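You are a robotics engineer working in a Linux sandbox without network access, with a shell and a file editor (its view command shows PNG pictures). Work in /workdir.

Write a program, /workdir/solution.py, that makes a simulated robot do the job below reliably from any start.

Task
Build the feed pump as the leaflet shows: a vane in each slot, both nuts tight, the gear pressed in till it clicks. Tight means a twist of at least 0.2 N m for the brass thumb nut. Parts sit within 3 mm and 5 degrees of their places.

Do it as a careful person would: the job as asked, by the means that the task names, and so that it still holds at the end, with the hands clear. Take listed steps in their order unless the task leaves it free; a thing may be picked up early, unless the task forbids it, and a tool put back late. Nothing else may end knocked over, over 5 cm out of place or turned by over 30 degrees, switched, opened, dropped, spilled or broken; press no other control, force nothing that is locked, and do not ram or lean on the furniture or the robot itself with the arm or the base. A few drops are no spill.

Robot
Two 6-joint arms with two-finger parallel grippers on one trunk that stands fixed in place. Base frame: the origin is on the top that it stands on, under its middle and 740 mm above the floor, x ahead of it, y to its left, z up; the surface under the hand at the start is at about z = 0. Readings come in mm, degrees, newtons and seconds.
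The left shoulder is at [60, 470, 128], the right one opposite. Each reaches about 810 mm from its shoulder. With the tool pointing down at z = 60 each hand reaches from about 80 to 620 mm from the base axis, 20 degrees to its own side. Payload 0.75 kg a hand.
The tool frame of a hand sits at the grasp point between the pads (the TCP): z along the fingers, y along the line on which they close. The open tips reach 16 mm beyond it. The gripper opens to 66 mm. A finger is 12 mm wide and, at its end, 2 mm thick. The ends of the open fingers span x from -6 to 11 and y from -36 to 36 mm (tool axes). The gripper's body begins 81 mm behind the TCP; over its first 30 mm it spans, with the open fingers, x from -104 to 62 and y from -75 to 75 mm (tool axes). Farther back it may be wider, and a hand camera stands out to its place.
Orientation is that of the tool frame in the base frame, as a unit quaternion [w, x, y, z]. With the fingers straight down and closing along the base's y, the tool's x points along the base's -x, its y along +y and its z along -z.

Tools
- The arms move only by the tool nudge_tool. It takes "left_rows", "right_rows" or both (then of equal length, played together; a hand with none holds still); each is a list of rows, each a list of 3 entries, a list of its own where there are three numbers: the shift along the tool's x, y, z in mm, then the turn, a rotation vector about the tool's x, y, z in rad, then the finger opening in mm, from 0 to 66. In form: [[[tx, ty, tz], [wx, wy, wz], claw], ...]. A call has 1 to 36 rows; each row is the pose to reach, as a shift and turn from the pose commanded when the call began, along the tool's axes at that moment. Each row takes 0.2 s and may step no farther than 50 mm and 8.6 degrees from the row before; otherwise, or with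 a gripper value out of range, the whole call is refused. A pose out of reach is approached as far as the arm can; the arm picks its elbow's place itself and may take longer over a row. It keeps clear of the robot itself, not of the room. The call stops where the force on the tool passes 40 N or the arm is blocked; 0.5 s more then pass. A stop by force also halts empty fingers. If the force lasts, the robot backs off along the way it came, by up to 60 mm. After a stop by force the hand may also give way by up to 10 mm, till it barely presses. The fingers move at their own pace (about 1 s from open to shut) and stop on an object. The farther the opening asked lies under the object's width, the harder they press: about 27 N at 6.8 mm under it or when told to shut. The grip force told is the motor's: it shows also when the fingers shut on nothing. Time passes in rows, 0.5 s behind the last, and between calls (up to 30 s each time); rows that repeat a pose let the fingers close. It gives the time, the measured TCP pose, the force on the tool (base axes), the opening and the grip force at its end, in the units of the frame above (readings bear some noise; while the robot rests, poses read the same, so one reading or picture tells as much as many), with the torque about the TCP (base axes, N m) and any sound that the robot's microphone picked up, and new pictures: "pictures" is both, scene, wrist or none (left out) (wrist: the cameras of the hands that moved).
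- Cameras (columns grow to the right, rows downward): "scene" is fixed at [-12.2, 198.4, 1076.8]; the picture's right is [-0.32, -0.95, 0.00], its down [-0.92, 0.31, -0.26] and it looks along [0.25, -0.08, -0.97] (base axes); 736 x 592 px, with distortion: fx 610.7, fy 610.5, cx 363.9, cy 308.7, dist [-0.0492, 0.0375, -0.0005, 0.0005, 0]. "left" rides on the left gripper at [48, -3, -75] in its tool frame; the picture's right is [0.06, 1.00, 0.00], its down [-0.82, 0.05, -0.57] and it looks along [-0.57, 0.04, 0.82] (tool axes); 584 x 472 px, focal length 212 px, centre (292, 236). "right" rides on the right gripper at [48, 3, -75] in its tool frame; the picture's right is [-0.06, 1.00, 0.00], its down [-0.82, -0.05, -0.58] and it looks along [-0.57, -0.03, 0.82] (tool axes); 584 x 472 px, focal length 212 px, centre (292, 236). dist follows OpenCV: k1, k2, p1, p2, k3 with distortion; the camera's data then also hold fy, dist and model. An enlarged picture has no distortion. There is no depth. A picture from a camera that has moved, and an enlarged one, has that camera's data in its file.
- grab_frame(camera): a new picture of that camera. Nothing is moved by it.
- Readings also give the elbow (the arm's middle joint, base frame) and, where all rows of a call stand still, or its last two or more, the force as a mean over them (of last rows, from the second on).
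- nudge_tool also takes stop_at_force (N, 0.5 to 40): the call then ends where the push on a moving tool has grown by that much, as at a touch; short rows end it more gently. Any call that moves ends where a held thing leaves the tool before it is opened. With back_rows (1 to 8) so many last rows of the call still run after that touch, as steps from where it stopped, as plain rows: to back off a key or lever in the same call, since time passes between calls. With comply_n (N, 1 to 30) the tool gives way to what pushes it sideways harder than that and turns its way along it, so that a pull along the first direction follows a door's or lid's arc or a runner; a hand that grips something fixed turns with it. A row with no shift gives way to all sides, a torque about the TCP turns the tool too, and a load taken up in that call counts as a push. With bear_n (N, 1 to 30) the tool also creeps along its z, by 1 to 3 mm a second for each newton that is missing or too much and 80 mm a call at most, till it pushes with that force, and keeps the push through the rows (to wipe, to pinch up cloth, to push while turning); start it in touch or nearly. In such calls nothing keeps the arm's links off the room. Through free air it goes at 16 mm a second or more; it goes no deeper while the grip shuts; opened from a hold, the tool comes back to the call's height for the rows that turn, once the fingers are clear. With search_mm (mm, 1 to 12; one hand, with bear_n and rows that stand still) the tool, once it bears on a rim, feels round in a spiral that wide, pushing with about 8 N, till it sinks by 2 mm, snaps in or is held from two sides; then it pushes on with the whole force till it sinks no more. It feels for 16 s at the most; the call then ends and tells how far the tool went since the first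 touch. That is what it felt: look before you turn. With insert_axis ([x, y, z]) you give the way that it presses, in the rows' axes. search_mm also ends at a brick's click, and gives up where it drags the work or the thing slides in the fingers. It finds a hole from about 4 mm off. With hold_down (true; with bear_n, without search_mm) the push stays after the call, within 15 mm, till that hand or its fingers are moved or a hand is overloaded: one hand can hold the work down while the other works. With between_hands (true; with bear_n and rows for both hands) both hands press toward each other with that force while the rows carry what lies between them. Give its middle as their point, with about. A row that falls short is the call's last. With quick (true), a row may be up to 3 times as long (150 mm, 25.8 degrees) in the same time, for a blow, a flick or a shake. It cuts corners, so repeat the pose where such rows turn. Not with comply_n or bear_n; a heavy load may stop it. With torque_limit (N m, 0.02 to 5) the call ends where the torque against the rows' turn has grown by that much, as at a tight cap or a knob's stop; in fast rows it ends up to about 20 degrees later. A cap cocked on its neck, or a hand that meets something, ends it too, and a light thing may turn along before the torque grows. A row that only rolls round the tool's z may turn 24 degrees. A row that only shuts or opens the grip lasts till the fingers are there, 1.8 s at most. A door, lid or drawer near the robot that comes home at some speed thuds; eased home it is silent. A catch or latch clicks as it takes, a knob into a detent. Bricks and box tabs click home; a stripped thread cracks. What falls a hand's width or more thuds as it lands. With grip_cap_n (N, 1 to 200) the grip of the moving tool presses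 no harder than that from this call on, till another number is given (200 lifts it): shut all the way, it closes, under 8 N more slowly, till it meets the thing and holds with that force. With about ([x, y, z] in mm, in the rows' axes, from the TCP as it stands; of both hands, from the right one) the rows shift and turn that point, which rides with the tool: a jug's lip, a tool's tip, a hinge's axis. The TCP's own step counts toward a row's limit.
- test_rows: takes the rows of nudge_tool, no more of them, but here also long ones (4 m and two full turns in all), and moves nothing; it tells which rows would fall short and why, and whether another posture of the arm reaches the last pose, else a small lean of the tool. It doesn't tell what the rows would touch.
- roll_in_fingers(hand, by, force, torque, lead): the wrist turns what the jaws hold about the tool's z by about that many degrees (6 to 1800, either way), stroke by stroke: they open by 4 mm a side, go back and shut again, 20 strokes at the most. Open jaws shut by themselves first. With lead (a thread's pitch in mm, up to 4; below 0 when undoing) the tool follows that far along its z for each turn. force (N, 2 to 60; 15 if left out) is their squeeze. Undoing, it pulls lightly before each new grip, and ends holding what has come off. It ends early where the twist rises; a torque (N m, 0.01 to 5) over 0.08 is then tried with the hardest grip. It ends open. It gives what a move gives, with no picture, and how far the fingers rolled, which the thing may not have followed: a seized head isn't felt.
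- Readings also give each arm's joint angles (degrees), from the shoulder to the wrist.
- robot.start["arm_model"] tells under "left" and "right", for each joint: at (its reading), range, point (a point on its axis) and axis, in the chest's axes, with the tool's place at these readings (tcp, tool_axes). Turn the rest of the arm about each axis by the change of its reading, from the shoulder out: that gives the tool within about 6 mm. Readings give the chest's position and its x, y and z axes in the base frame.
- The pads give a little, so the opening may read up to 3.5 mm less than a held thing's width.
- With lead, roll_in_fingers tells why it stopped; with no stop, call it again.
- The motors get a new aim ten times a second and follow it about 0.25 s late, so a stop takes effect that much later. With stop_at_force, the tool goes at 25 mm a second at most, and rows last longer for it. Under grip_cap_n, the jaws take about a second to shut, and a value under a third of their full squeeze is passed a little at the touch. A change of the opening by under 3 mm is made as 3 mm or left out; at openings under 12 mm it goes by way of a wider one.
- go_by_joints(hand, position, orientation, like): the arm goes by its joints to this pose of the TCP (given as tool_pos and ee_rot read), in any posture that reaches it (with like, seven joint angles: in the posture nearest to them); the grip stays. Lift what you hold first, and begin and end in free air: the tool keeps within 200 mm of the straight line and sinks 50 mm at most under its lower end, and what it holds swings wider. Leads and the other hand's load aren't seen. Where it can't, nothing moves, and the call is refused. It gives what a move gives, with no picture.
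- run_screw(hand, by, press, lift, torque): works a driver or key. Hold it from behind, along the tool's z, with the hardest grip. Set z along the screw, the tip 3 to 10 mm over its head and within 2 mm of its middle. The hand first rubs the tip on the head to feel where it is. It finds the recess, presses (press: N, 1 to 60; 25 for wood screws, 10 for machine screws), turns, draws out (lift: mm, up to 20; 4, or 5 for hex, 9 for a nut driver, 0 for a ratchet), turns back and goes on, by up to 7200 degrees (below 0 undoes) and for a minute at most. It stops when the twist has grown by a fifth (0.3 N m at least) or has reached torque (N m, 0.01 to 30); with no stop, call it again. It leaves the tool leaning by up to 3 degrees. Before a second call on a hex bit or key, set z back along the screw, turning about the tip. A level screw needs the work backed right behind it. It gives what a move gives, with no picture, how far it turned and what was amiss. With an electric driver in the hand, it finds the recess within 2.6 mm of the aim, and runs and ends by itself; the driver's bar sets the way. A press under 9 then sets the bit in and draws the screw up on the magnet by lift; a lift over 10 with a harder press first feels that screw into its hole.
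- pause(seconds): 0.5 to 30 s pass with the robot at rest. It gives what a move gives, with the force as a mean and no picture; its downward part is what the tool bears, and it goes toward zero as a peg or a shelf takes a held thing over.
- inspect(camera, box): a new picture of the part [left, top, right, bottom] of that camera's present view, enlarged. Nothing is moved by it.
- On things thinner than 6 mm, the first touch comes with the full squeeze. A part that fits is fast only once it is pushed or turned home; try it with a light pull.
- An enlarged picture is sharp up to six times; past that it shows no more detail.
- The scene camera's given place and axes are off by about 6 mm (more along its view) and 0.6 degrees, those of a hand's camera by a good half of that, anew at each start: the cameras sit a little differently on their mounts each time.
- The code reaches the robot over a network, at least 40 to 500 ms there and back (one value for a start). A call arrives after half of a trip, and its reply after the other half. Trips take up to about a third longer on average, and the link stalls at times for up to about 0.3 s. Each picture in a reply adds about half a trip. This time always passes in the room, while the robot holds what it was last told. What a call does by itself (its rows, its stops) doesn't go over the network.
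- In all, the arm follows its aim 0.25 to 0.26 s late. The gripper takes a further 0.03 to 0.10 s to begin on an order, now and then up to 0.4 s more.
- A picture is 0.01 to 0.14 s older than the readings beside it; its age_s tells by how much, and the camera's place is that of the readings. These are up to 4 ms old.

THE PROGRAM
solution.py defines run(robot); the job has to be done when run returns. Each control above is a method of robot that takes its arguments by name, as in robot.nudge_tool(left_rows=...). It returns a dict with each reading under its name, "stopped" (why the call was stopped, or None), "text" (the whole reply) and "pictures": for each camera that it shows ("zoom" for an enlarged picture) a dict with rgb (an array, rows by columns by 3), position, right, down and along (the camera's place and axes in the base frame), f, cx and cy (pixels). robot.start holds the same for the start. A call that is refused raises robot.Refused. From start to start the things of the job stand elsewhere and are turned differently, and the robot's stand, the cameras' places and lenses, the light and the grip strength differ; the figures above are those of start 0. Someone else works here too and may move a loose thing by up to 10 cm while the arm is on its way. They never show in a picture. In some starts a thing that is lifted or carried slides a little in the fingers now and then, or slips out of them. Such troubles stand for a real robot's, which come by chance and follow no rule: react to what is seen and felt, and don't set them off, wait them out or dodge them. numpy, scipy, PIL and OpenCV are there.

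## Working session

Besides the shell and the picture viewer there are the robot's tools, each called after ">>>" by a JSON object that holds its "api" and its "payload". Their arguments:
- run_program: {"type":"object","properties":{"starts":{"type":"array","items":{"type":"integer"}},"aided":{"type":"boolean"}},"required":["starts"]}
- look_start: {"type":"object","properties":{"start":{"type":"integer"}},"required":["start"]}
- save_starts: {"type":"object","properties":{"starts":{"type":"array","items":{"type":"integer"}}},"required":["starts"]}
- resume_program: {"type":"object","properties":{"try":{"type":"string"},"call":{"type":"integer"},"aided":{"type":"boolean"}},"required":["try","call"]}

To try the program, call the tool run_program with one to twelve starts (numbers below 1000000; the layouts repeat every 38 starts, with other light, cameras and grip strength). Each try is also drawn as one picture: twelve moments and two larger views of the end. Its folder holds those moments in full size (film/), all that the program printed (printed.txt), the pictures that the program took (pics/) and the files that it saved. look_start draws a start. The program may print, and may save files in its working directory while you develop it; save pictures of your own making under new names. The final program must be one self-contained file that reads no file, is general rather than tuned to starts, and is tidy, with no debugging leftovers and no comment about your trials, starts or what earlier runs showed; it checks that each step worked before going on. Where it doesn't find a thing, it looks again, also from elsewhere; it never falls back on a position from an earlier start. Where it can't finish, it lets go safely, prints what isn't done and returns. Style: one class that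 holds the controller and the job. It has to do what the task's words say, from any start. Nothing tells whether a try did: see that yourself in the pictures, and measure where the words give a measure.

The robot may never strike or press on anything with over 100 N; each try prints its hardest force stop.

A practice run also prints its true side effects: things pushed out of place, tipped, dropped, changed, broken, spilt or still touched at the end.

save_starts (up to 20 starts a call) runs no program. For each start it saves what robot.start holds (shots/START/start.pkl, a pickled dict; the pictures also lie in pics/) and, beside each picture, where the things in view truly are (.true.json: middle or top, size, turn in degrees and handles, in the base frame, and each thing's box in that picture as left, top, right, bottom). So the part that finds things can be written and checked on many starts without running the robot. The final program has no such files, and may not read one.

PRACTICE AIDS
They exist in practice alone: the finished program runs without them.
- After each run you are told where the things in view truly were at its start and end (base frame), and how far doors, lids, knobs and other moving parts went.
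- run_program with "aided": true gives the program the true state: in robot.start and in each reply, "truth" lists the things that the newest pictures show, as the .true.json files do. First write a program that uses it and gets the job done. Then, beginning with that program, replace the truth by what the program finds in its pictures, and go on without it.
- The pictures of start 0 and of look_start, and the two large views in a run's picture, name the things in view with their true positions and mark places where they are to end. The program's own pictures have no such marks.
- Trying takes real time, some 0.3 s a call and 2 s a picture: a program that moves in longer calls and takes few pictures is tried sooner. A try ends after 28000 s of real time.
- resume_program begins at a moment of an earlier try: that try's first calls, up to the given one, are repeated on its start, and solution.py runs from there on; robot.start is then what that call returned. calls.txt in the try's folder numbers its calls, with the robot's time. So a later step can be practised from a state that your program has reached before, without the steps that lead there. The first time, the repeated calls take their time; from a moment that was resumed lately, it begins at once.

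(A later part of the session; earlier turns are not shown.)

```bash
cd /workdir; cat src/d_survey.py src/e_plan.py
```

```text
    # ------------------------------------------------------------ finding the parts

    def missing(self):
        return [thing for thing in self.things if not thing.found]

    def lookouts(self, shift):
        """Poses from which the hands' cameras together see the whole table."""
        return [(arm, self.polar_pose(arm, (around + 10 * shift) * DEG, distance, 290, (lean + 5 * shift) * DEG))
                for arm in self.arms for distance, lean, directions in LOOKOUTS[arm.hand] for around in directions]

    def lookouts_over(self, place, shift):
        stations = []
        for arm in sorted(self.arms, key=lambda arm: self.bearing(arm, place)[1]):
            around, distance = self.bearing(arm, place)
            reach = np.clip(distance, 200, 430)
            if distance < 650:
                lean = np.arctan2(distance - reach, 300)
                stations.append((arm, self.polar_pose(arm, around + shift * 90 / reach, reach, 290, lean)))
        return stations

    def reach_lookout(self, arm, station):
        """Takes the hand to a lookout; false if it can't get there."""
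        return (self.solve_loosely(arm, station) is not None and self.crowding(station, hand_points(OPEN)) < 5
                and self.attempt(self.travel, arm, station))

    def survey(self):
        """Looks over the whole table, to find the parts and to chart what else is there."""
        for shift in (0, 1, -1):
            for arm, station in self.lookouts(shift):
                if (self.missing() or not shift) and self.reach_lookout(arm, station):
                    arm.knows_camera = arm.knows_camera or self.calibrate_camera(arm)
                    self.views.append(self.scan(arm, False))
        self.chart()

    def search(self, thing):
        """Looks for a part where it was last, then all over the table. Failing that, it doubts the lookalikes."""
        near = np.zeros(3) if thing.last_seen is None else thing.last_seen
        if self.block.found and np.linalg.norm((near - self.place_of(self.block)[:3, 3])[:2]) < 70:
            self.search_seats(thing)
        for shift in (0, 1, -1):
            stations = sorted(self.lookouts(shift), key=lambda station: np.linalg.norm(station[1][:3, 3] - near))
            for arm, station in self.lookouts_over(near, shift) * (thing.last_seen is not None) + stations:
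                if not thing.found and self.reach_lookout(arm, station):
                    self.scan(arm, True)
            for arm, station in self.lookouts_over(near, shift) * (thing.last_seen is not None):
                if not thing.found and self.reach_lookout(arm, station):
                    self.scan_askew(arm, thing)
            if thing.found:
                return
            for other in self.standing():
                if other.base is None and any({other.kind, thing.kind} <= set(kinds) for kinds in LOOKALIKES):
                    self.forget(other)
        raise LookupError(f'the {thing.kind} is nowhere to be seen')

    def scan(self, arm, fallen_too):
        """Enters the missing parts that lie before the hand. The large ones calibrate it and come first."""
        self.fade_local_error(arm)
        view = self.photograph(arm)
        view.arm, view.joints = arm, arm.joints
        read_table(view)
        for thing in self.standing():
            if thing.base is None and thing.form.size > 20 and in_sight(
                    view, carry(self.place_of(thing), thing.form.corners)).mean() > .8:
                self.measure(arm, thing, view)
                view.camera = self.tool(arm) @ arm.mount
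        view.occluders, tried = [], []
        for large in (True, False):
            kinds = {thing.kind for thing in self.missing() if (SHAPES[thing.kind].size > 20) == large}
            for find in self.find_parts(arm, view, self.forms_of(sorted(kinds), fallen_too), tried):
                fit = self.identify(arm, find, fallen_too)
                if fit is not None and self.enter(arm, fit):
                    tried.append(find.mask)
            view.camera = self.tool(arm) @ arm.mount
        return view

    def scan_askew(self, arm, thing):
        """Looks for a lost part at any height and tilt, round the place where it was last."""
        x, y = thing.last_seen[:2]
        self.sight(arm, self.block)
        view = self.photograph(arm, np.array([(*corner, z) for corner in disc(x, y, 125) for z in (0, 80)]))
        view.occluders, fits = self.occluders(arm), []
        for kind, form in self.forms_of([thing.kind], True):
            cell = .6 + form.size / 40
            for z in range(0, 85, 14):
                for _, T in match_shape(view, form, np.array([x, y, z]), (85, 85), all_yaws(form, cell), cell, 2):
                    fit = self.fit_part_to(view, kind, form, T, np.diag(ASKEW_ERRORS ** 2), (4, 2, 1))
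                    middle = carry(fit.pose, form.corners.mean(0))
                    if middle[2] > 0 and self.gaps(middle[None], self.block)[0] > 0:
                        fits.append(fit)
        best = max(fits, key=likelihood, default=None)
        if best is not None and convincing(best):
            self.lay_askew(thing, best.form, best.pose)
            thing.found = self.absorb(arm, thing, best)

    @staticmethod
    def fit_part_to(view, kind, form, start, spread, reaches):
        fit = best_fit(view, form, [start], spread, reaches)
        fit.kind, fit.form = kind, form
        fit.score *= min(1, red_overlap(view, form, fit.pose) / .8) if kind == 'vane' else 1
        return fit

    @staticmethod
    def forms_of(kinds, fallen_too):
        """The (kind, shape) pairs that parts of these kinds may show."""
        return [(kind, form) for kind in kinds
                for form in [SHAPES[kind], *FALLEN.get(kind, []) * (fallen_too or kind == 'vane')]]

    def unknown_spread(self, arm):
        """How far a part that is seen for the first time may be from a level pose on the table."""
        jacobian, slopes = self.true_chain(arm, arm.joints)[1], np.zeros((6, len(self.state)))
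        slopes[:, arm.slot] = np.c_[jacobian, jacobian * (arm.joints - EASY_POSTURE), np.eye(6)[:, :3], np.eye(6)]
        tilt = np.sqrt(np.diag(slopes[3:5] @ self.spread @ slopes[3:5].T).max()) + 1 * DEG
        return np.diag(np.r_[np.full(3, 2 + 150 * tilt), tilt, tilt, 8 * DEG] ** 2)

    def find_parts(self, arm, view, forms, known):
        """Fits of these shapes to what is new in the view, the most telling first."""
        taken = np.zeros_like(view.bare)
        for mask in known + [silhouette(view, thing.form, self.place_of(thing), 3) for thing in self.standing()]:
            taken |= mask
        clutter = (~view.bare & ~taken & (view.free > 0)).astype(np.uint8)
        clutter = cv2.morphologyEx(clutter, cv2.MORPH_OPEN, np.ones((3, 3), np.uint8)) > 0
        spread, fits, finds = self.unknown_spread(arm), [], []
        for kind, form in forms if clutter[::4, ::4].any() else ():
            starts = proposals(view, kind, form, REST_TOP * (kind == 'plate'), clutter)
            fits += filter(None, (recognise(view, kind, form, start, spread) for start in starts))
        for fit in sorted(fits, key=telling, reverse=True):
            fit.mask, fit.local = silhouette(view, fit.form, fit.pose), inverse(view.camera) @ fit.pose
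            if taken[fit.mask].mean() < .5:
                finds.append(fit)
                taken |= fit.mask
        return finds

    def identify(self, arm, find, fallen_too):
        """Tells from an enlarged picture which part a find is and how it lies; None if it is no part."""
        seen, spread = self.tool(arm) @ arm.mount @ find.local, self.unknown_spread(arm)
        view, fits = self.photograph(arm, surroundings(find.form, seen, 10)), []
        middle = project(view, carry(seen @ inverse(find.form.rest), (0, 0, find.form.top)))[0]
        for kind, form in self.forms_of(next(kinds for kinds in LOOKALIKES if find.kind in kinds), fallen_too):
            if form.size > 50:
                start = seen @ upright(z=find.form.top - form.top)
                starts = [start, turned_round(start)][:1 + (kind in ('plate', 'cover'))]
                fits += [self.fit_part_to(view, kind, form, T, spread, (5, 2.5, 1.2, .8)) for T in starts]
            else:
                cell, centre = .2 + form.size / 45, cast(view, middle, form.top)[0] * (1, 1, 0)
                count = 3 if kind == 'vane' else 1
                matches = match_shape(view, form, centre, (13, 13), all_yaws(form, cell), cell, count)
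                fits += [self.fit_part_to(view, kind, form, T, spread, (1.5, .7)) for _, T in matches]
        best = max(fits, key=likelihood)
        whole = in_sight(view, surroundings(best.form, best.pose, 4, central(best.form.edges))).all()
        return best if convincing(best) and whole else None

    def enter(self, arm, fit):
        """Takes a fit for a known part that is seen again, or else for a missing one."""
        foot = fit.pose @ inverse(fit.form.rest)
        for thing in self.standing():
            apart = np.linalg.norm(self.place_of(thing)[:2, 3] - fit.pose[:2, 3])
            if thing.form is fit.form and thing.base is None and apart < 45:
                turn = self.state[thing.slot[3]] - heading(foot)
                turn -= wrapped(turn, fit.form.period) if fit.form.period else 0
                spin = pose(foot[:3, 3]) @ upright(yaw=turn) @ pose(-foot[:3, 3])
                if self.absorb(arm, thing, Record(pose=spin @ fit.pose, spread=fit.spread)):
                    return True
            if gap_to(thing.form, self.place_of(thing), carry(fit.pose, fit.form.corners.mean(0))) < 3:
                return False
        lost = [thing for thing in self.missing() if thing.kind == fit.kind]
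        toppled = fit.form is not SHAPES[fit.kind] and fit.kind != 'vane'
        if not lost or toppled and self.gaps(carry(fit.pose, [(0, 0, MIDDLES[fit.kind])]) * (1, 1, 0))[1] < 3:
            return False
        thing = lost[0]
        on_rest = thing.kind == 'plate' and thing.last_seen is None
        height, doubt = (REST_TOP / 2, 5) if thing.kind == 'plate' and not on_rest else (REST_TOP * on_rest, .2)
        thing.form = fit.form
        self.put(thing, upright(*foot[:2, 3], height, heading(foot)) @ fit.form.rest, 80, 20 * DEG, doubt)
        thing.found = self.absorb(arm, thing, fit)
        return thing.found

    # ------------------------------------------------------------ room to move in

    def chart(self):
        """Maps where the survey saw neither bare table nor a part; what is wide and far off is the leaflet."""
        clutter = np.ones(MAP.shape[:2], bool)
        for view in self.views:
            view.camera, empty = self.true_chain(view.arm, view.joints)[0] @ view.arm.mount, view.bare.copy()
            for thing in self.standing():
                if thing is not self.block:
                    empty |= silhouette(view, thing.form, self.place_of(thing), 7) & (view.free > 0)
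            clutter &= lay_flat(view, empty.astype(np.uint8), MAP) == 0
        core = (distance_map(~clutter) > 65) & (MAP[..., 0] > 400)
        labels = cv2.connectedComponents(core.astype(np.uint8))[1]
        tall = clutter & (distance_map(np.isin(labels, labels[:, -1]) & core) < 80)
        for plate in [thing for thing in self.standing() if thing.kind == 'plate']:
            clutter |= (np.abs(carry(inverse(self.place_of(plate)), MAP)[..., :2]) < (40, 24)).all(-1)
        self.room = Record(clutter=distance_map(clutter), tall=distance_map(tall))
        self.views = []

    def gaps(self, points, but=None):
        """How far points are from the things that are certain to be there, and from the clutter."""
        x, y, z = np.moveaxis(points, -1, 0)
        solid = [np.maximum(np.hypot(x - px, y - py) - radius, z - top) for px, py, radius, top in POSTS]
        for thing in self.standing():
            T = self.place_of(thing)
            if thing is not but and np.hypot(x - T[0, 3], y - T[1, 3]).min() < thing.form.size + 70:
                solid.append(gap_to(thing.form, T, points))
        if self.room is None:
            return np.min(solid, axis=0), np.full(x.shape, np.inf)
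        cells = (points[..., :2] - MAP[0, 0, :2]).reshape(1, -1, 2) / MAP_CELL
        back = np.reshape(z, (1, -1, 1)) * (LEAFLET_SLOPE / MAP_CELL, 0)
        solid.append(np.maximum(sample(self.room.tall, cells - back).reshape(x.shape), z - LEAFLET_TOP))
        return np.min(solid, axis=0), np.maximum(sample(self.room.clutter, cells).reshape(x.shape), z - CLUTTER_TOP)

    def crowding(self, T, outline, but=None):
        """By how much a hand with this outline and pose falls short of the room that it should have."""
        points, room = carry(T, outline[:, :3]), outline[:, 3]
        solid, clutter = self.gaps(points, but)
        low = np.where(room > 10, 4, -1) - points[:, 2]
        lacks = [(room - solid, 1), (-solid, 8), (room - clutter, .5), (-4 - clutter, 3), (low, 3)]
        return sum(weight * max(0, lack.max()) for lack, weight in lacks)

    def outline(self, arm):
        """The outline of a hand with what it holds."""
        points = hand_points(self.width(arm))
        if arm.held is None:
            return points
        return np.vstack([points, np.insert(carry(arm.grip, arm.held.form.corners), 3, 5, axis=1)])

    def crowding_along(self, arm, stations):
        outline = self.outline(arm) + (0, 0, 0, 5)
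        between = [a + (b - a) * share for a, b in zip(stations, stations[1:]) for share in np.arange(.05, 1, .1)]
        return max(self.crowding(self.true_chain(arm, joints)[0], outline) for joints in between)

    # ------------------------------------------------------------ planning a move

    def pose_cost(self, arm, T, opening, thing, rise, care=.3):
        """What speaks against a pose of the hand from which it must also be able to rise.

        A stretched arm trembles, which counts as much as the move needs `care`. So do a nearly straight wrist
        and failures in a like pose.
        """
        key = (arm.hand, round(opening), rise, care, *T[:3, 3].round(), *T[:3, :3].round(2).ravel())
        if key not in self.costs:
            (around, distance), (mast_around, mast_distance) = self.bearing(arm, T[:3, 3]), self.bearing(arm, (0, 0))
            joints = self.solve(arm, T) if distance < 720 else None
            if joints is None or self.solve(arm, backed_off(T, rise), joints) is None:
                self.costs[key] = np.inf
            else:
                lean, stretch = np.arccos(np.clip(-T[2, 2], -1, 1)) / DEG, max(0, 60 - joints[2] / DEG)
                past_mast = min(distance - mast_distance, 130 - mast_distance * abs(around - mast_around))
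                failures = sum((np.abs(difference(T, failed)) < LIKE_POSE).all() for failed in arm.failures)
                self.costs[key] = (self.crowding(T, hand_points(opening), thing) + lean / 12 + joints[5] ** 2 / 5
                                   + care * stretch + max(0, 27 - abs(joints[4]) / DEG) / 2 + max(0, past_mast)
                                   + 5 * failures ** 2)
        return self.costs[key]

    @staticmethod
    def grasp_poses(kind, T, for_seat):
        """Poses of the hand on a part that lies at pose T, each with its lean.

        The hand tilts along with a part that is nearly upright, and the lean counts from there.
        """
        handling, tilt = HANDLING[kind], np.arccos(np.clip(T[2, 2], -1, 1))
        if tilt < UPRIGHT or kind not in MIDDLES:
            frame, tips = T @ upright(z=handling.tips), pose((handling.shift, 0, 0) - TIP)
            headings = QUARTERS if kind == 'vane' and not for_seat else handling.grips
            leans = (0, -10, 10, -20, 20, -35, 35)[:5 if for_seat else None]
        else:
            frame, tips = pose(carry(T, (0, 0, MIDDLES[kind]))), pose((0, 0, 4) - TIP)
            headings = ALL_ROUND if tilt > 165 * DEG else np.arctan2(T[1, 2], T[0, 2]) + BOTH_WAYS
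            leans = (-41, -38, -28, -14, 0, 14, 28, 38, 46, 49)
        heights = carry(T, SHAPES[kind].corners)[:, 2]
        floor = (-.5 if np.ptp(heights) < 7 else 1.5) + max(0, heights.min()) * (handling.tips > 0)
        for yaw in headings:
            for lean in np.array(leans) * DEG:
                tool = frame @ tool_down((0, 0, 0), yaw, lean) @ tips
                yield raised(tool, max(0, floor - carry(tool, TIP_CORNERS)[:, 2].min())), lean

    def picks(self, thing, T, for_seat=False):
        """The ways to pick up a part that lies at pose T, the best first; fewer will do to seat it."""
        picks = []
        for tool, lean in self.grasp_poses(thing.kind, T, for_seat):
            grip = inverse(tool) @ T
            width = np.ptp(carry(grip, SHAPES[thing.kind].corners)[:, 1])
            slant = lean - upright_lean(grip)
            for arm in self.arms:
                cost, opening = min((self.pose_cost(arm, tool, opening, thing, 25) + extra, opening) for opening, extra
                                    in ((min(width + 16, OPEN), 0), (min(width + 8, OPEN), 1.5)))
                if cost < np.inf:
                    cost += 1.5 * max(0, cost - 10)
                    picks.append(Record(cost=cost, arm=arm, grip=grip, width=width, opening=opening, lean=lean,
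                                        slant=wrapped(slant, np.pi if thing.kind == 'vane' else 2 * np.pi)))
        return sorted(picks, key=lambda pick: pick.cost)

    @staticmethod
    def release_height(kind, grip):
        """How far above its seat a part is let go, so that the fingertips stay off what is there."""
        handling, tips = HANDLING[kind], carry(inverse(grip), TIP_CORNERS)[:, 2].min()
        return max(handling.landing, handling.floor + .8 - handling.seat - tips)

    def seat_cost(self, thing, pick, seat):
        handling, low = HANDLING[thing.kind], self.release_height(thing.kind, pick.grip)
        T = raised(seat, low) @ inverse(pick.grip)
        cost = self.pose_cost(pick.arm, T, pick.width + handling.release, thing, round(handling.entry + 12 - low), 1.3)
        return cost + .3 * max(0, pick.lean / DEG) * (thing.kind == 'vane')

    def nut_grasp(self, nut, yaw):
        """The hand round a nut on its stud, low enough to follow it all the way down."""
        point = carry(self.place_of(self.block), (*self.state[nut.slot[:2]], HANDLING['nut'].seat + 4.5))
        return tool_down(point, yaw) @ pose((0, 0, -TIP[2]))

    def turning_cost(self, arm, nut, yaw):
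        return max(self.pose_cost(arm, self.nut_grasp(nut, yaw - turn), 36, nut, 25, .5)
                   for turn in np.linspace(0, STROKE, 13))

    def direct_plan(self, thing, T, seats):
        """The best way to take an upright part from pose T straight to one of its seats, or None."""
        plans = [Record(cost=pick.cost + self.seat_cost(thing, pick, self.place_of(anchor) @ seat), pick=pick,
                        anchor=anchor, seat=seat, spot=None)
                 for pick in self.picks(thing, T, True) for anchor, seat in seats]
        return min((plan for plan in plans if plan.cost < np.inf), key=lambda plan: plan.cost, default=None)

    def free_spots(self, thing, arm, wanted):
        """Places within the arm's reach to set a part down, with up to `wanted` mm of room round them."""
        grid, block = MAP[::4, ::4].reshape(-1, 3), self.place_of(self.block)[:3, 3]
        room = np.min([self.gaps(grid + (0, 0, z), thing) for z in (4, 33)], axis=(0, 1))
        reach = {other.hand: np.linalg.norm(grid[:, :2] - other.points[0, :2], axis=1) for other in self.arms}
        nearest = min(self.bearing(other, block)[1] for other in self.arms)
        builder = np.min([reach[other.hand] for other in self.arms
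                          if self.bearing(other, block)[1] <= max(nearest, 500)], axis=0)
        apart = np.linalg.norm(grid - block, axis=1)
        merit = np.minimum(room, wanted) - .03 * apart - .3 * np.maximum(130 - apart, 0)
        merit -= .4 * sum(np.maximum(np.abs(distance - 380) - 130, 0) for distance in (reach[arm.hand], builder))
        usable = (room > SHAPES[thing.kind].size + 8) & (grid[:, 0] > 20) & (self.block.found | (apart > 230))
        spots = []
        while usable.any() and len(spots) < 8:
            spots.append(grid[np.where(usable, merit, -np.inf).argmax()])
            usable &= np.linalg.norm(grid - spots[-1], axis=1) > 35
        return spots

    def set_downs(self, thing, pick, turn, spot):
        """Costs and poses for setting a part down at a spot after tilting the hand by `turn`, the best first."""
        options = []
        for yaw in ALL_ROUND:
            T = tool_down((0, 0, 0), yaw, pick.lean + turn) @ pick.grip
            points = carry(T, SHAPES[thing.kind].corners)
            T = pose(spot - np.r_[points.mean(0)[:2], points[:, 2].min()]) @ T
            options.append((self.pose_cost(pick.arm, T @ inverse(pick.grip), pick.width + 10, thing, 25), T))
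        return sorted((option for option in options if option[0] < np.inf), key=lambda option: option[0])

    @staticmethod
    def rightings(pick):
        """The tilts of the hand that stand the part up or, if it is upside down, lay it on its side."""
        turns = [-pick.slant] if abs(pick.slant) < 100 * DEG else [np.pi / 2, -np.pi / 2]
        return [turn for turn in turns if -44.5 * DEG < pick.lean + turn < 52.5 * DEG]

    def cost_from(self, thing, T, seats):
        """What it will cost to go on with a part that lies at pose T."""
        if abs(T[2, 2]) > .96 and (T[2, 2] > 0 or thing.kind == 'vane'):
            plan = self.direct_plan(thing, upright(*T[:2, 3], 0, heading(T)), seats)
            return 25 if plan is None else plan.cost
        return 25 + min([pick.cost for pick in self.picks(thing, T) if self.rightings(pick)] + [50])

    def detour_plan(self, thing, seats):
        """The best way to move a part to where, and how, it can be taken further, or None."""
        T, plans = self.place_of(thing), []
        picks, toppled = self.picks(thing, T), T[2, 2] < np.cos(UPRIGHT)
        for arm in self.arms:
            own = [pick for pick in picks if pick.arm is arm]
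            moves = [(pick, turn) for pick in own for turn in self.rightings(pick)][:4] if toppled else []
            moves += [(pick, 0) for pick in own[:4 if thing.form.size < 50 else 10]]
            for spot in self.free_spots(thing, arm, 110 if toppled else thing.form.size + 45) if moves else ():
                options = [(pick.cost + cost + 15 * (toppled and not turn), pick, place) for pick, turn in moves
                           for cost, place in self.set_downs(thing, pick, turn, spot)[:3]]
                options.sort(key=lambda option: option[0])
                for cost, pick, place in options[:3 if thing.form.period else 1]:
                    if cost + 3 < min([plan.cost for plan in plans] + [np.inf]) - 4:
                        plans.append(Record(cost=cost + self.cost_from(thing, place, seats), pick=pick, spot=place))
        return min(plans, key=lambda plan: plan.cost, default=None)

    def plan(self, things, seats):
        """The best next move for any of these like parts: to a seat if possible, else to a better place."""
        self.costs = {}
        plans = [(self.direct_plan(thing, self.place_of(thing), seats), thing)
                 for thing in things if thing.form.edges is SHAPES[thing.kind].edges
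                 and thing.form.rest[2, 2] > np.cos(UPRIGHT)]
        options = [(plan.cost, plan, thing) for plan, thing in plans if plan]
        if min([option[0] for option in options] + [np.inf]) > 13:
            plans = [(self.detour_plan(thing, seats), thing) for thing in things]
            options += [(plan.cost + 6 + 8 * thing.moves, plan, thing) for plan, thing in plans if plan]
        if not options:
            for thing in things:
                self.forget(thing)
            raise Trouble(f'there is no way to take the {things[0].kind}')
        return min(options, key=lambda option: option[0])[1:]
```

```bash
cd /workdir; cat src/f_job.py
```

```text
    # ------------------------------------------------------------ handling

    def confirm(self, arm, thing):
        """Sights a thing, or gives it up for lost."""
        if not self.sight(arm, thing):
            self.unsettle(thing, 4, 8 * DEG)
            if not self.sight(arm, thing):
                self.forget(thing)
                raise Trouble(f'the {thing.kind} is not where it was')

    def look_at_block(self, arm, height, roll):
        """Takes the empty hand over the block; false if there is no room for that."""
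        place = self.place_of(self.block)[:3, 3]
        around, distance = self.bearing(arm, place)
        for back in (0, 40, 80):
            T = self.polar_pose(arm, around, distance - back, height) @ upright(yaw=roll)
            if self.solve_loosely(arm, T) is not None and self.crowding(T, hand_points(OPEN)) < 1:
                self.travel(arm, T)
                return True
        return False

    def study_block(self, arm):
        """Views from several sides calibrate the arm where it is to build."""
        if self.look_at_block(arm, 185, 0):
            self.confirm(arm, self.block)
        for roll in (-110, 0, 110):
            if self.look_at_block(arm, 128, roll * DEG):
                self.sight(arm, self.block)
        arm.knows_block = True

    def pick(self, thing, pick):
        """Takes a part. Till the fingers hold it, the grasp counts among those that failed."""
        arm = pick.arm

        def grasp(height=0):
            return backed_off(self.place_of(thing) @ inverse(pick.grip), height)

        top, tips = (points[:, 2] for points in (carry(self.place_of(thing), thing.form.corners),
                                                 carry(grasp(), TIP_CORNERS)))
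        clear = top.max() + 9 - tips.min()
        self.unsettle(thing, 1.5, 3 * DEG)
        arm.failures.append(grasp())
        arm.opening = OPEN
        self.travel(arm, grasp(clear + 50))
        self.confirm(arm, thing)
        arm.opening = pick.opening
        self.glide(arm, grasp(clear), 12)
        self.confirm(arm, thing)
        self.settle(arm, grasp(clear), within=(1, 3, 1.5 * DEG))
        if self.lag(arm, grasp(clear)) < 5 and self.lower(arm, grasp(), 7, 2.5):
            self.settle(arm, grasp(), within=(.8, 1, 1.2 * DEG), tries=4, free=False)
        # Fingers that are to go right down to the table and stop a little early have most likely met it.
        lag = self.lag(arm, grasp())
        table = lag if tips.min() < 2 and 2 < lag < 7.5 else 0
        if np.linalg.norm(self.miss(arm, grasp(table), TIP)[0][:3]) < 3.5:
            self.set_fingers(arm, 0)
        if abs(self.width(arm) - pick.width + .8) > 2.2:
            self.forget(thing)
            self.set_fingers(arm, pick.opening)
            raise Trouble(f'the fingers did not get hold of the {thing.kind}')
        # The jaws square the part up; only its place along their faces stays as it was.
        offset = difference(pick.grip, inverse(self.tool(arm)) @ raised(self.place_of(thing), table))
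        arm.held, arm.held_width = thing, self.width(arm)
        arm.grip = arm.grasped = displaced(pick.grip, offset * (1, 0, 1, 0, 1, 0))
        self.sight_held(arm, GRASP_ERRORS, [0])
        arm.grasped = arm.grip
        arm.failures.pop()
        self.glide(arm, backed_off(self.tool(arm), 20), 8)

    def let_go(self, arm, margin):
        self.play(arm, [self.aim_for(arm, arm.joints)] * 2)
        arm.held = None
        self.set_fingers(arm, self.width(arm) + margin)

    def withdraw(self, arm):
        """Takes the hand up, and opens it there if it is empty."""
        stations = self.above(arm, arm.joints)
        if stations:
            self.drive(arm, stations, 15)
        if arm.held is None and arm.opening < OPEN:
            self.set_fingers(arm, OPEN)

    def set_down(self, arm, place):
        """Lowers the held part onto the table at this pose; it will be looked for again there."""
        thing = arm.held

        def goal(height):
            points = carry(place, thing.form.corners)
            tips = carry(place @ inverse(arm.grip), TIP_CORNERS)
            return raised(place, height + max(-points[:, 2].min(), -2 - tips[:, 2].min())) @ inverse(arm.grip)

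        self.travel(arm, goal(35))
        self.sight_held(arm)
        self.lower(arm, goal(10), 10, 2)
        self.settle(arm, goal(10), arm.grip[:3, 3], (3, 3, 1 * DEG), 2, False)
        self.lower(arm, goal(-8), 4, 0)
        self.let_go(arm, 12)
        thing.moves += 1
        self.forget(thing, place[:3, 3])
        self.withdraw(arm)

    def set_aside(self, arm):
        """Frees a hand that cannot go on with its part."""
        self.costs, T, thing = {}, self.tool(arm), arm.held
        pick = Record(arm=arm, grip=arm.grip, lean=np.arctan2(-T[2, 0], -T[2, 2]), width=arm.held_width)
        if (T @ arm.grip)[2, 2] > .8:
            pick.lean = upright_lean(arm.grip)
        options = [(cost + rank, place) for rank, spot in enumerate(self.free_spots(thing, arm, thing.form.size + 45))
                   for cost, place in self.set_downs(thing, pick, 0, spot)[:1]]
        if not options:
            raise LookupError(f'there is no place to put the {thing.kind} down')
        self.set_down(arm, min(options, key=lambda option: option[0])[1])

    def dip(self, arm, entry):
        """Lines the held part up over the pose at which it enters, and lowers it a little way in.

        The shoulder alone does that where its arc is steep enough; the other joints then stay put.
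        """
        foot, joints = arm.grip[:3, 3], self.solve(arm, entry, arm.joints)
        if joints is None:
            raise Trouble('the seat is out of reach')
        T, jacobian = self.true_chain(arm, joints)
        rate = (lever(T[:3, :3] @ foot) @ jacobian)[:3, 1]
        swing, slope, hover = np.eye(6)[1] / rate[2], rate[:2] / rate[2], raised(entry, 4)
        if np.hypot(*slope) > .25:
            swing, slope = None, (0, 0)
        else:
            hover = self.true_chain(arm, joints + 4 * swing)[0]
        self.settle(arm, hover, foot, (.4, 2, .7 * DEG), free=False, slope=slope)
        return self.lower(arm, raised(entry, -6), 7, 1.8, swing)

    def leeway(self, anchor, seat):
        """The shift from a seat to the middle of the room round it: a slot is longer where the liner is far."""
        if anchor is self.block:
            return np.zeros(3)
        outward = np.r_[seat[:2, 3], 0] / SLOT_RADIUS
        return outward * SLOT_PLAY * min(1, 1 + upright(yaw=self.state[anchor.slot[3]])[0, :3] @ outward)

    def insert(self, arm, anchor, seat):
        """Lowers the held part into its seat, given on the anchor. Where it meets something it tries afresh."""
        thing, handling = arm.held, HANDLING[arm.held.kind]

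        def goal(height, shift=0):
            place = pose(self.leeway(anchor, seat) * (height >= handling.entry)) @ raised(seat, height)
            return self.place_of(anchor) @ place @ inverse(arm.grip) @ pose((shift, 0, 0))

        views = [goal(handling.entry + 40) @ pose((0, y, 0)) for y in ((-90, 90) if thing.form.size > 50 else (0,))]
        self.travel(arm, min(views, key=lambda T: self.crowding(T, self.outline(arm)) + 1000 * (
            self.solve_loosely(arm, T) is None) + self.bearing(arm, T[:3, 3])[1] / 100))
        self.confirm(arm, self.block)
        for shift in (0, 0, .9, -.9, 0, 1.8, -1.8):
            self.glide(arm, goal(handling.entry + 13), 15)
            self.sight_held(arm)
            self.sight(arm, anchor)
            self.glide(arm, goal(handling.entry + 5, shift), 6, free=False)
            self.sight(arm, anchor)
            low = self.release_height(thing.kind, arm.grip)
            if self.dip(arm, goal(handling.entry, shift)) and self.lower(arm, goal(low), 14, 2.5):
                self.let_go(arm, handling.release)
                return
            self.glide(arm, raised(self.tool(arm), 8), 5, free=False)
            self.unsettle(anchor, .5, 1 * DEG)
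        arm.failures.append(goal(low))
        raise Trouble(f'the {thing.kind} does not go in')

    def is_seated(self, arm, thing, score=.45):
        """Whether a part shows in its seat; that is all it needs, unless it is a nut or the gear."""
        if thing.kind == 'vane':
            T = self.place_of(thing)
            view = self.photograph(arm, surroundings(thing.form, T, 25))
            top = carry(T, level_grid((0, 0), (4, 1), thing.form.top, 1))
            seated = sample(red_parts(view).astype(np.uint8), project(view, top)[0]).mean() > .6
        else:
            seated = self.sight(arm, thing, score)
        thing.fast = seated and thing.kind not in ('nut', 'gear')
        return seated

    def check_seated(self, arm, thing):
        """Looks whether a part is in its seat, if need be from other sides."""
        self.withdraw(arm)
        for roll in (None, 0, 80 * DEG, -80 * DEG):
            if roll is None or self.look_at_block(arm, 135, roll):
                self.sight(arm, self.block)
                if self.is_seated(arm, thing):
                    return
        self.forget(thing)
        raise Trouble(f'the {thing.kind} is not in its seat')

    # ------------------------------------------------------------ the job

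    def fitted(self, kind):
        return [thing for thing in self.things if thing.kind == kind and thing.base is not None]

    def seats(self, kind):
        """The empty places for a part, each as the thing to aim by and the pose on that."""
        handling, anchor = HANDLING[kind], self.block
        places = [upright(x, 0, handling.seat) for x in
                  {'rotor': [BORE_X], 'gear': [BORE_X], 'nut': [-STUD_X, STUD_X]}.get(kind, [0])]
        if kind == 'vane':
            anchor, = self.fitted('rotor')
            places = [upright(yaw=yaw) @ upright(SLOT_RADIUS, 0, 20) for yaw in QUARTERS]
        taken = [(inverse(self.place_of(anchor)) @ self.place_of(thing))[:2, 3] for thing in self.fitted(kind)]
        return [(anchor, place @ upright(yaw=yaw)) for place in places for yaw in handling.headings
                if all(np.linalg.norm(place[:2, 3] - other) > 10 for other in taken)]

    def enter_seat(self, thing, anchor, seat):
        """Notes a part as lying in this seat."""
        seat = inverse(self.place_of(self.block)) @ self.place_of(anchor) @ seat
        thing.base, thing.form, thing.found, thing.turned = self.block, SHAPES[thing.kind], True, 0
        self.put(thing, raised(seat, HANDLING[thing.kind].landing), .5, (3 if thing.kind == 'rotor' else .7) * DEG)

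    def search_seats(self, thing):
        """Looks whether a part that was lost over the block has dropped into a seat."""
        last_seen, tried = thing.last_seen, []
        arm = min(self.arms, key=lambda arm: self.bearing(arm, last_seen)[1])
        if self.steps_left()[0][2] == thing.kind and self.look_at_block(arm, 135, 0):
            self.confirm(arm, self.block)
            for anchor, seat in self.seats(thing.kind):
                if not any(np.allclose(seat[:3, 3], place) for place in tried):
                    tried.append(seat[:3, 3])
                    self.enter_seat(thing, anchor, seat)
                    if self.is_seated(arm, thing, .6):
                        return
                    self.forget(thing, last_seen)

    def ready(self):
        """Empties and lifts both hands, and makes sure of the block."""
        for arm in self.arms:
            self.withdraw(arm)
            if arm.held is not None:
                self.set_aside(arm)
        if not self.block.found:
            self.search(self.block)

    def fit_part(self, kind):
        """Makes the next move with a part of this kind: into its seat, or to where it can be taken better."""
        alike = next(kinds for kinds in LOOKALIKES if kind in kinds)
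        for thing in self.missing():
            if not thing.found and (thing.kind in alike or thing.last_seen is not None):
                self.search(thing)
        loose = [thing for thing in self.standing() if thing.kind == kind and thing.base is None]
        if not loose:
            return
        plan, thing = self.plan(loose, self.seats(kind))
        arm, self.snapped = plan.pick.arm, False
        if plan.spot is None and not arm.knows_block:
            self.study_block(arm)
        self.pick(thing, plan.pick)
        if plan.spot is not None:
            self.set_down(arm, plan.spot)
            return
        self.insert(arm, plan.anchor, plan.seat)
        self.enter_seat(thing, plan.anchor, plan.seat)
        self.check_seated(arm, thing)

    def best_approach(self, cost):
        """The arm and the heading of its tool with the least cost."""
        self.costs = {}
        arm, yaw = min(((arm, yaw) for arm in self.arms for yaw in ALL_ROUND), key=lambda way: cost(*way))
        if not arm.knows_block:
            self.study_block(arm)
        return arm, yaw

    def wring(self, arm):
        """Turns on in small steps with the hardest grip, and comes back; gives the greatest twist."""
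        twists = [self.twist(arm, 0, 0)]
        while len(twists) < 10 and twists[-1] < .32:
            twists.append(self.twist(arm, 0, 4 * DEG))
        self.twist(arm, 36, -4 * DEG * (len(twists) - 1))
        return max(twists)

    def stroke(self, arm, nut):
        """Half a turn with a grip that slips once the nut is home, late ones in small steps; true if it resists."""
        step, turn, resists = STROKE / (1 if nut.turned < 9.5 * STROKE else 9), 0, False
        while turn < STROKE - DEG and not resists:
            turn, nut.turned = turn + step, nut.turned + step
            resists = self.twist(arm, 22.5, step) > .095
        if self.width(arm) < 23.7:
            raise Trouble('the fingers lost the nut')
        self.twist(arm, 36, -turn)
        return resists

    def run_down(self, arm, nut, grasp):
        """Turns a nut stroke by stroke and wrings it whenever it resists; true if it is tight.

        Where the pads slip, the reading stays under the peak of the twist and each wring gains a little more.
        """
        twists = []
        for _ in range(24):
            self.settle(arm, grasp, (0, 0, TIP[2]), (.8, 1.5, 1.5 * DEG), 4, False)
            if self.stroke(arm, nut) or nut.turned > 14 * STROKE:
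                self.settle(arm, grasp, (0, 0, TIP[2]), (.8, 1.5, 1.5 * DEG), 4, False)
                twists.append(self.wring(arm))
                if max(twists) > .3 or sum(twist > .19 for twist in twists) > 4:
                    return True
            if nut.turned > 22 * STROKE:
                self.forget(nut)
                raise Trouble('the nut does not take the thread')
        return False

    def tighten(self, nut):
        arm, yaw = self.best_approach(lambda arm, yaw: self.turning_cost(arm, nut, yaw))
        self.travel(arm, raised(self.nut_grasp(nut, yaw), 38))
        self.confirm(arm, self.block)
        self.sight(arm, nut)
        grasp, arm.opening, tight = self.nut_grasp(nut, yaw), 38, False
        self.glide(arm, raised(grasp, 22), 8)
        self.settle(arm, raised(grasp, 22), within=(1, 3, 1 * DEG))
        try:
            tight = self.lower(arm, grasp, 7, 2.5) and self.run_down(arm, nut, grasp)
        finally:
            height, doubt = (0, .2) if tight else (HANDLING['nut'].landing / 2, 3)
            self.put(nut, upright(*self.state[nut.slot[:2]], HANDLING['nut'].seat + height), .5, DEG, doubt)
            self.unsettle(self.block, 1, 1 * DEG)
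            self.set_fingers(arm, 38)
            arm.failures += [grasp] * (not tight)
        self.check_seated(arm, nut)
        nut.fast = tight

    def press_in(self, gear):
        """Pushes the gear down with the shut fingers, harder and harder till it clicks."""
        def goal(yaw, height=0):
            return tool_down(carry(self.place_of(gear), (0, 0, gear.form.top + height)), yaw) @ pose(-TIP)

        if not self.snapped:
            arm, yaw = self.best_approach(lambda arm, yaw: self.pose_cost(arm, goal(yaw), 0, gear, 30, 1.3))
            self.travel(arm, goal(yaw, 25))
            self.confirm(arm, self.block)
            self.set_fingers(arm, 0)
            self.glide(arm, goal(yaw, 6), 8)
            self.settle(arm, goal(yaw, 6), within=(1, 2, 1.5 * DEG))
            self.lower(arm, goal(yaw, -6), 6, 0)
            for force in range(10, 35, 4):
                if self.snapped or not self.drive(arm, [arm.joints - force * self.give(arm)[0]], 5, free=False):
                    break
            self.check_seated(arm, gear)
        gear.fast = self.snapped

    def steps_left(self):
        """What remains of the leaflet, in its order: the name of each step, what does it, and to what."""
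        steps = []
        for kind in HANDLING:
            fitted, fasten = self.fitted(kind), {'nut': self.tighten, 'gear': self.press_in}.get(kind)
            steps += [(f'fasten the {kind}', fasten, thing) for thing in fitted if fasten and not thing.fast]
            steps += [(f'fit a {kind}', self.fit_part, kind)] * (KIT.count(kind) - len(fitted))
        return steps

    def attempt(self, step, *details):
        """Does a step; false if something went wrong that another attempt may mend."""
        try:
            step(*details)
        except (Trouble, self.robot.Refused) as trouble:
            print(f'Setback: {trouble}')
            for arm in self.arms:
                arm.in_step = False
            return False
        return True

    def work(self):
        tries = Counter()
        while steps := self.steps_left():
            name, step, part = steps[0]
            tries[name, len(steps)] += 1
            if tries[name, len(steps)] > ATTEMPTS:
                raise LookupError('it went wrong too often')
            if self.attempt(self.ready):
                self.attempt(step, part)

    def finish(self):
        """Leaves the hands empty and clear of the work."""
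        for arm in self.arms:
            self.withdraw(arm)
            if arm.held is not None:
                self.set_aside(arm)
        for arm in self.arms:
            self.park(arm)

    def build(self):
        self.note(self.reply)
        try:
            self.survey()
            self.work()
            print('The pump is built.')
        except LookupError as failure:
            print(f'Giving up, as {failure}. Not done: ' + ', '.join(step[0] for step in self.steps_left()))
        any(self.attempt(self.finish) for _ in range(4))


def run(robot):
    PumpBuilder(robot).build()
```

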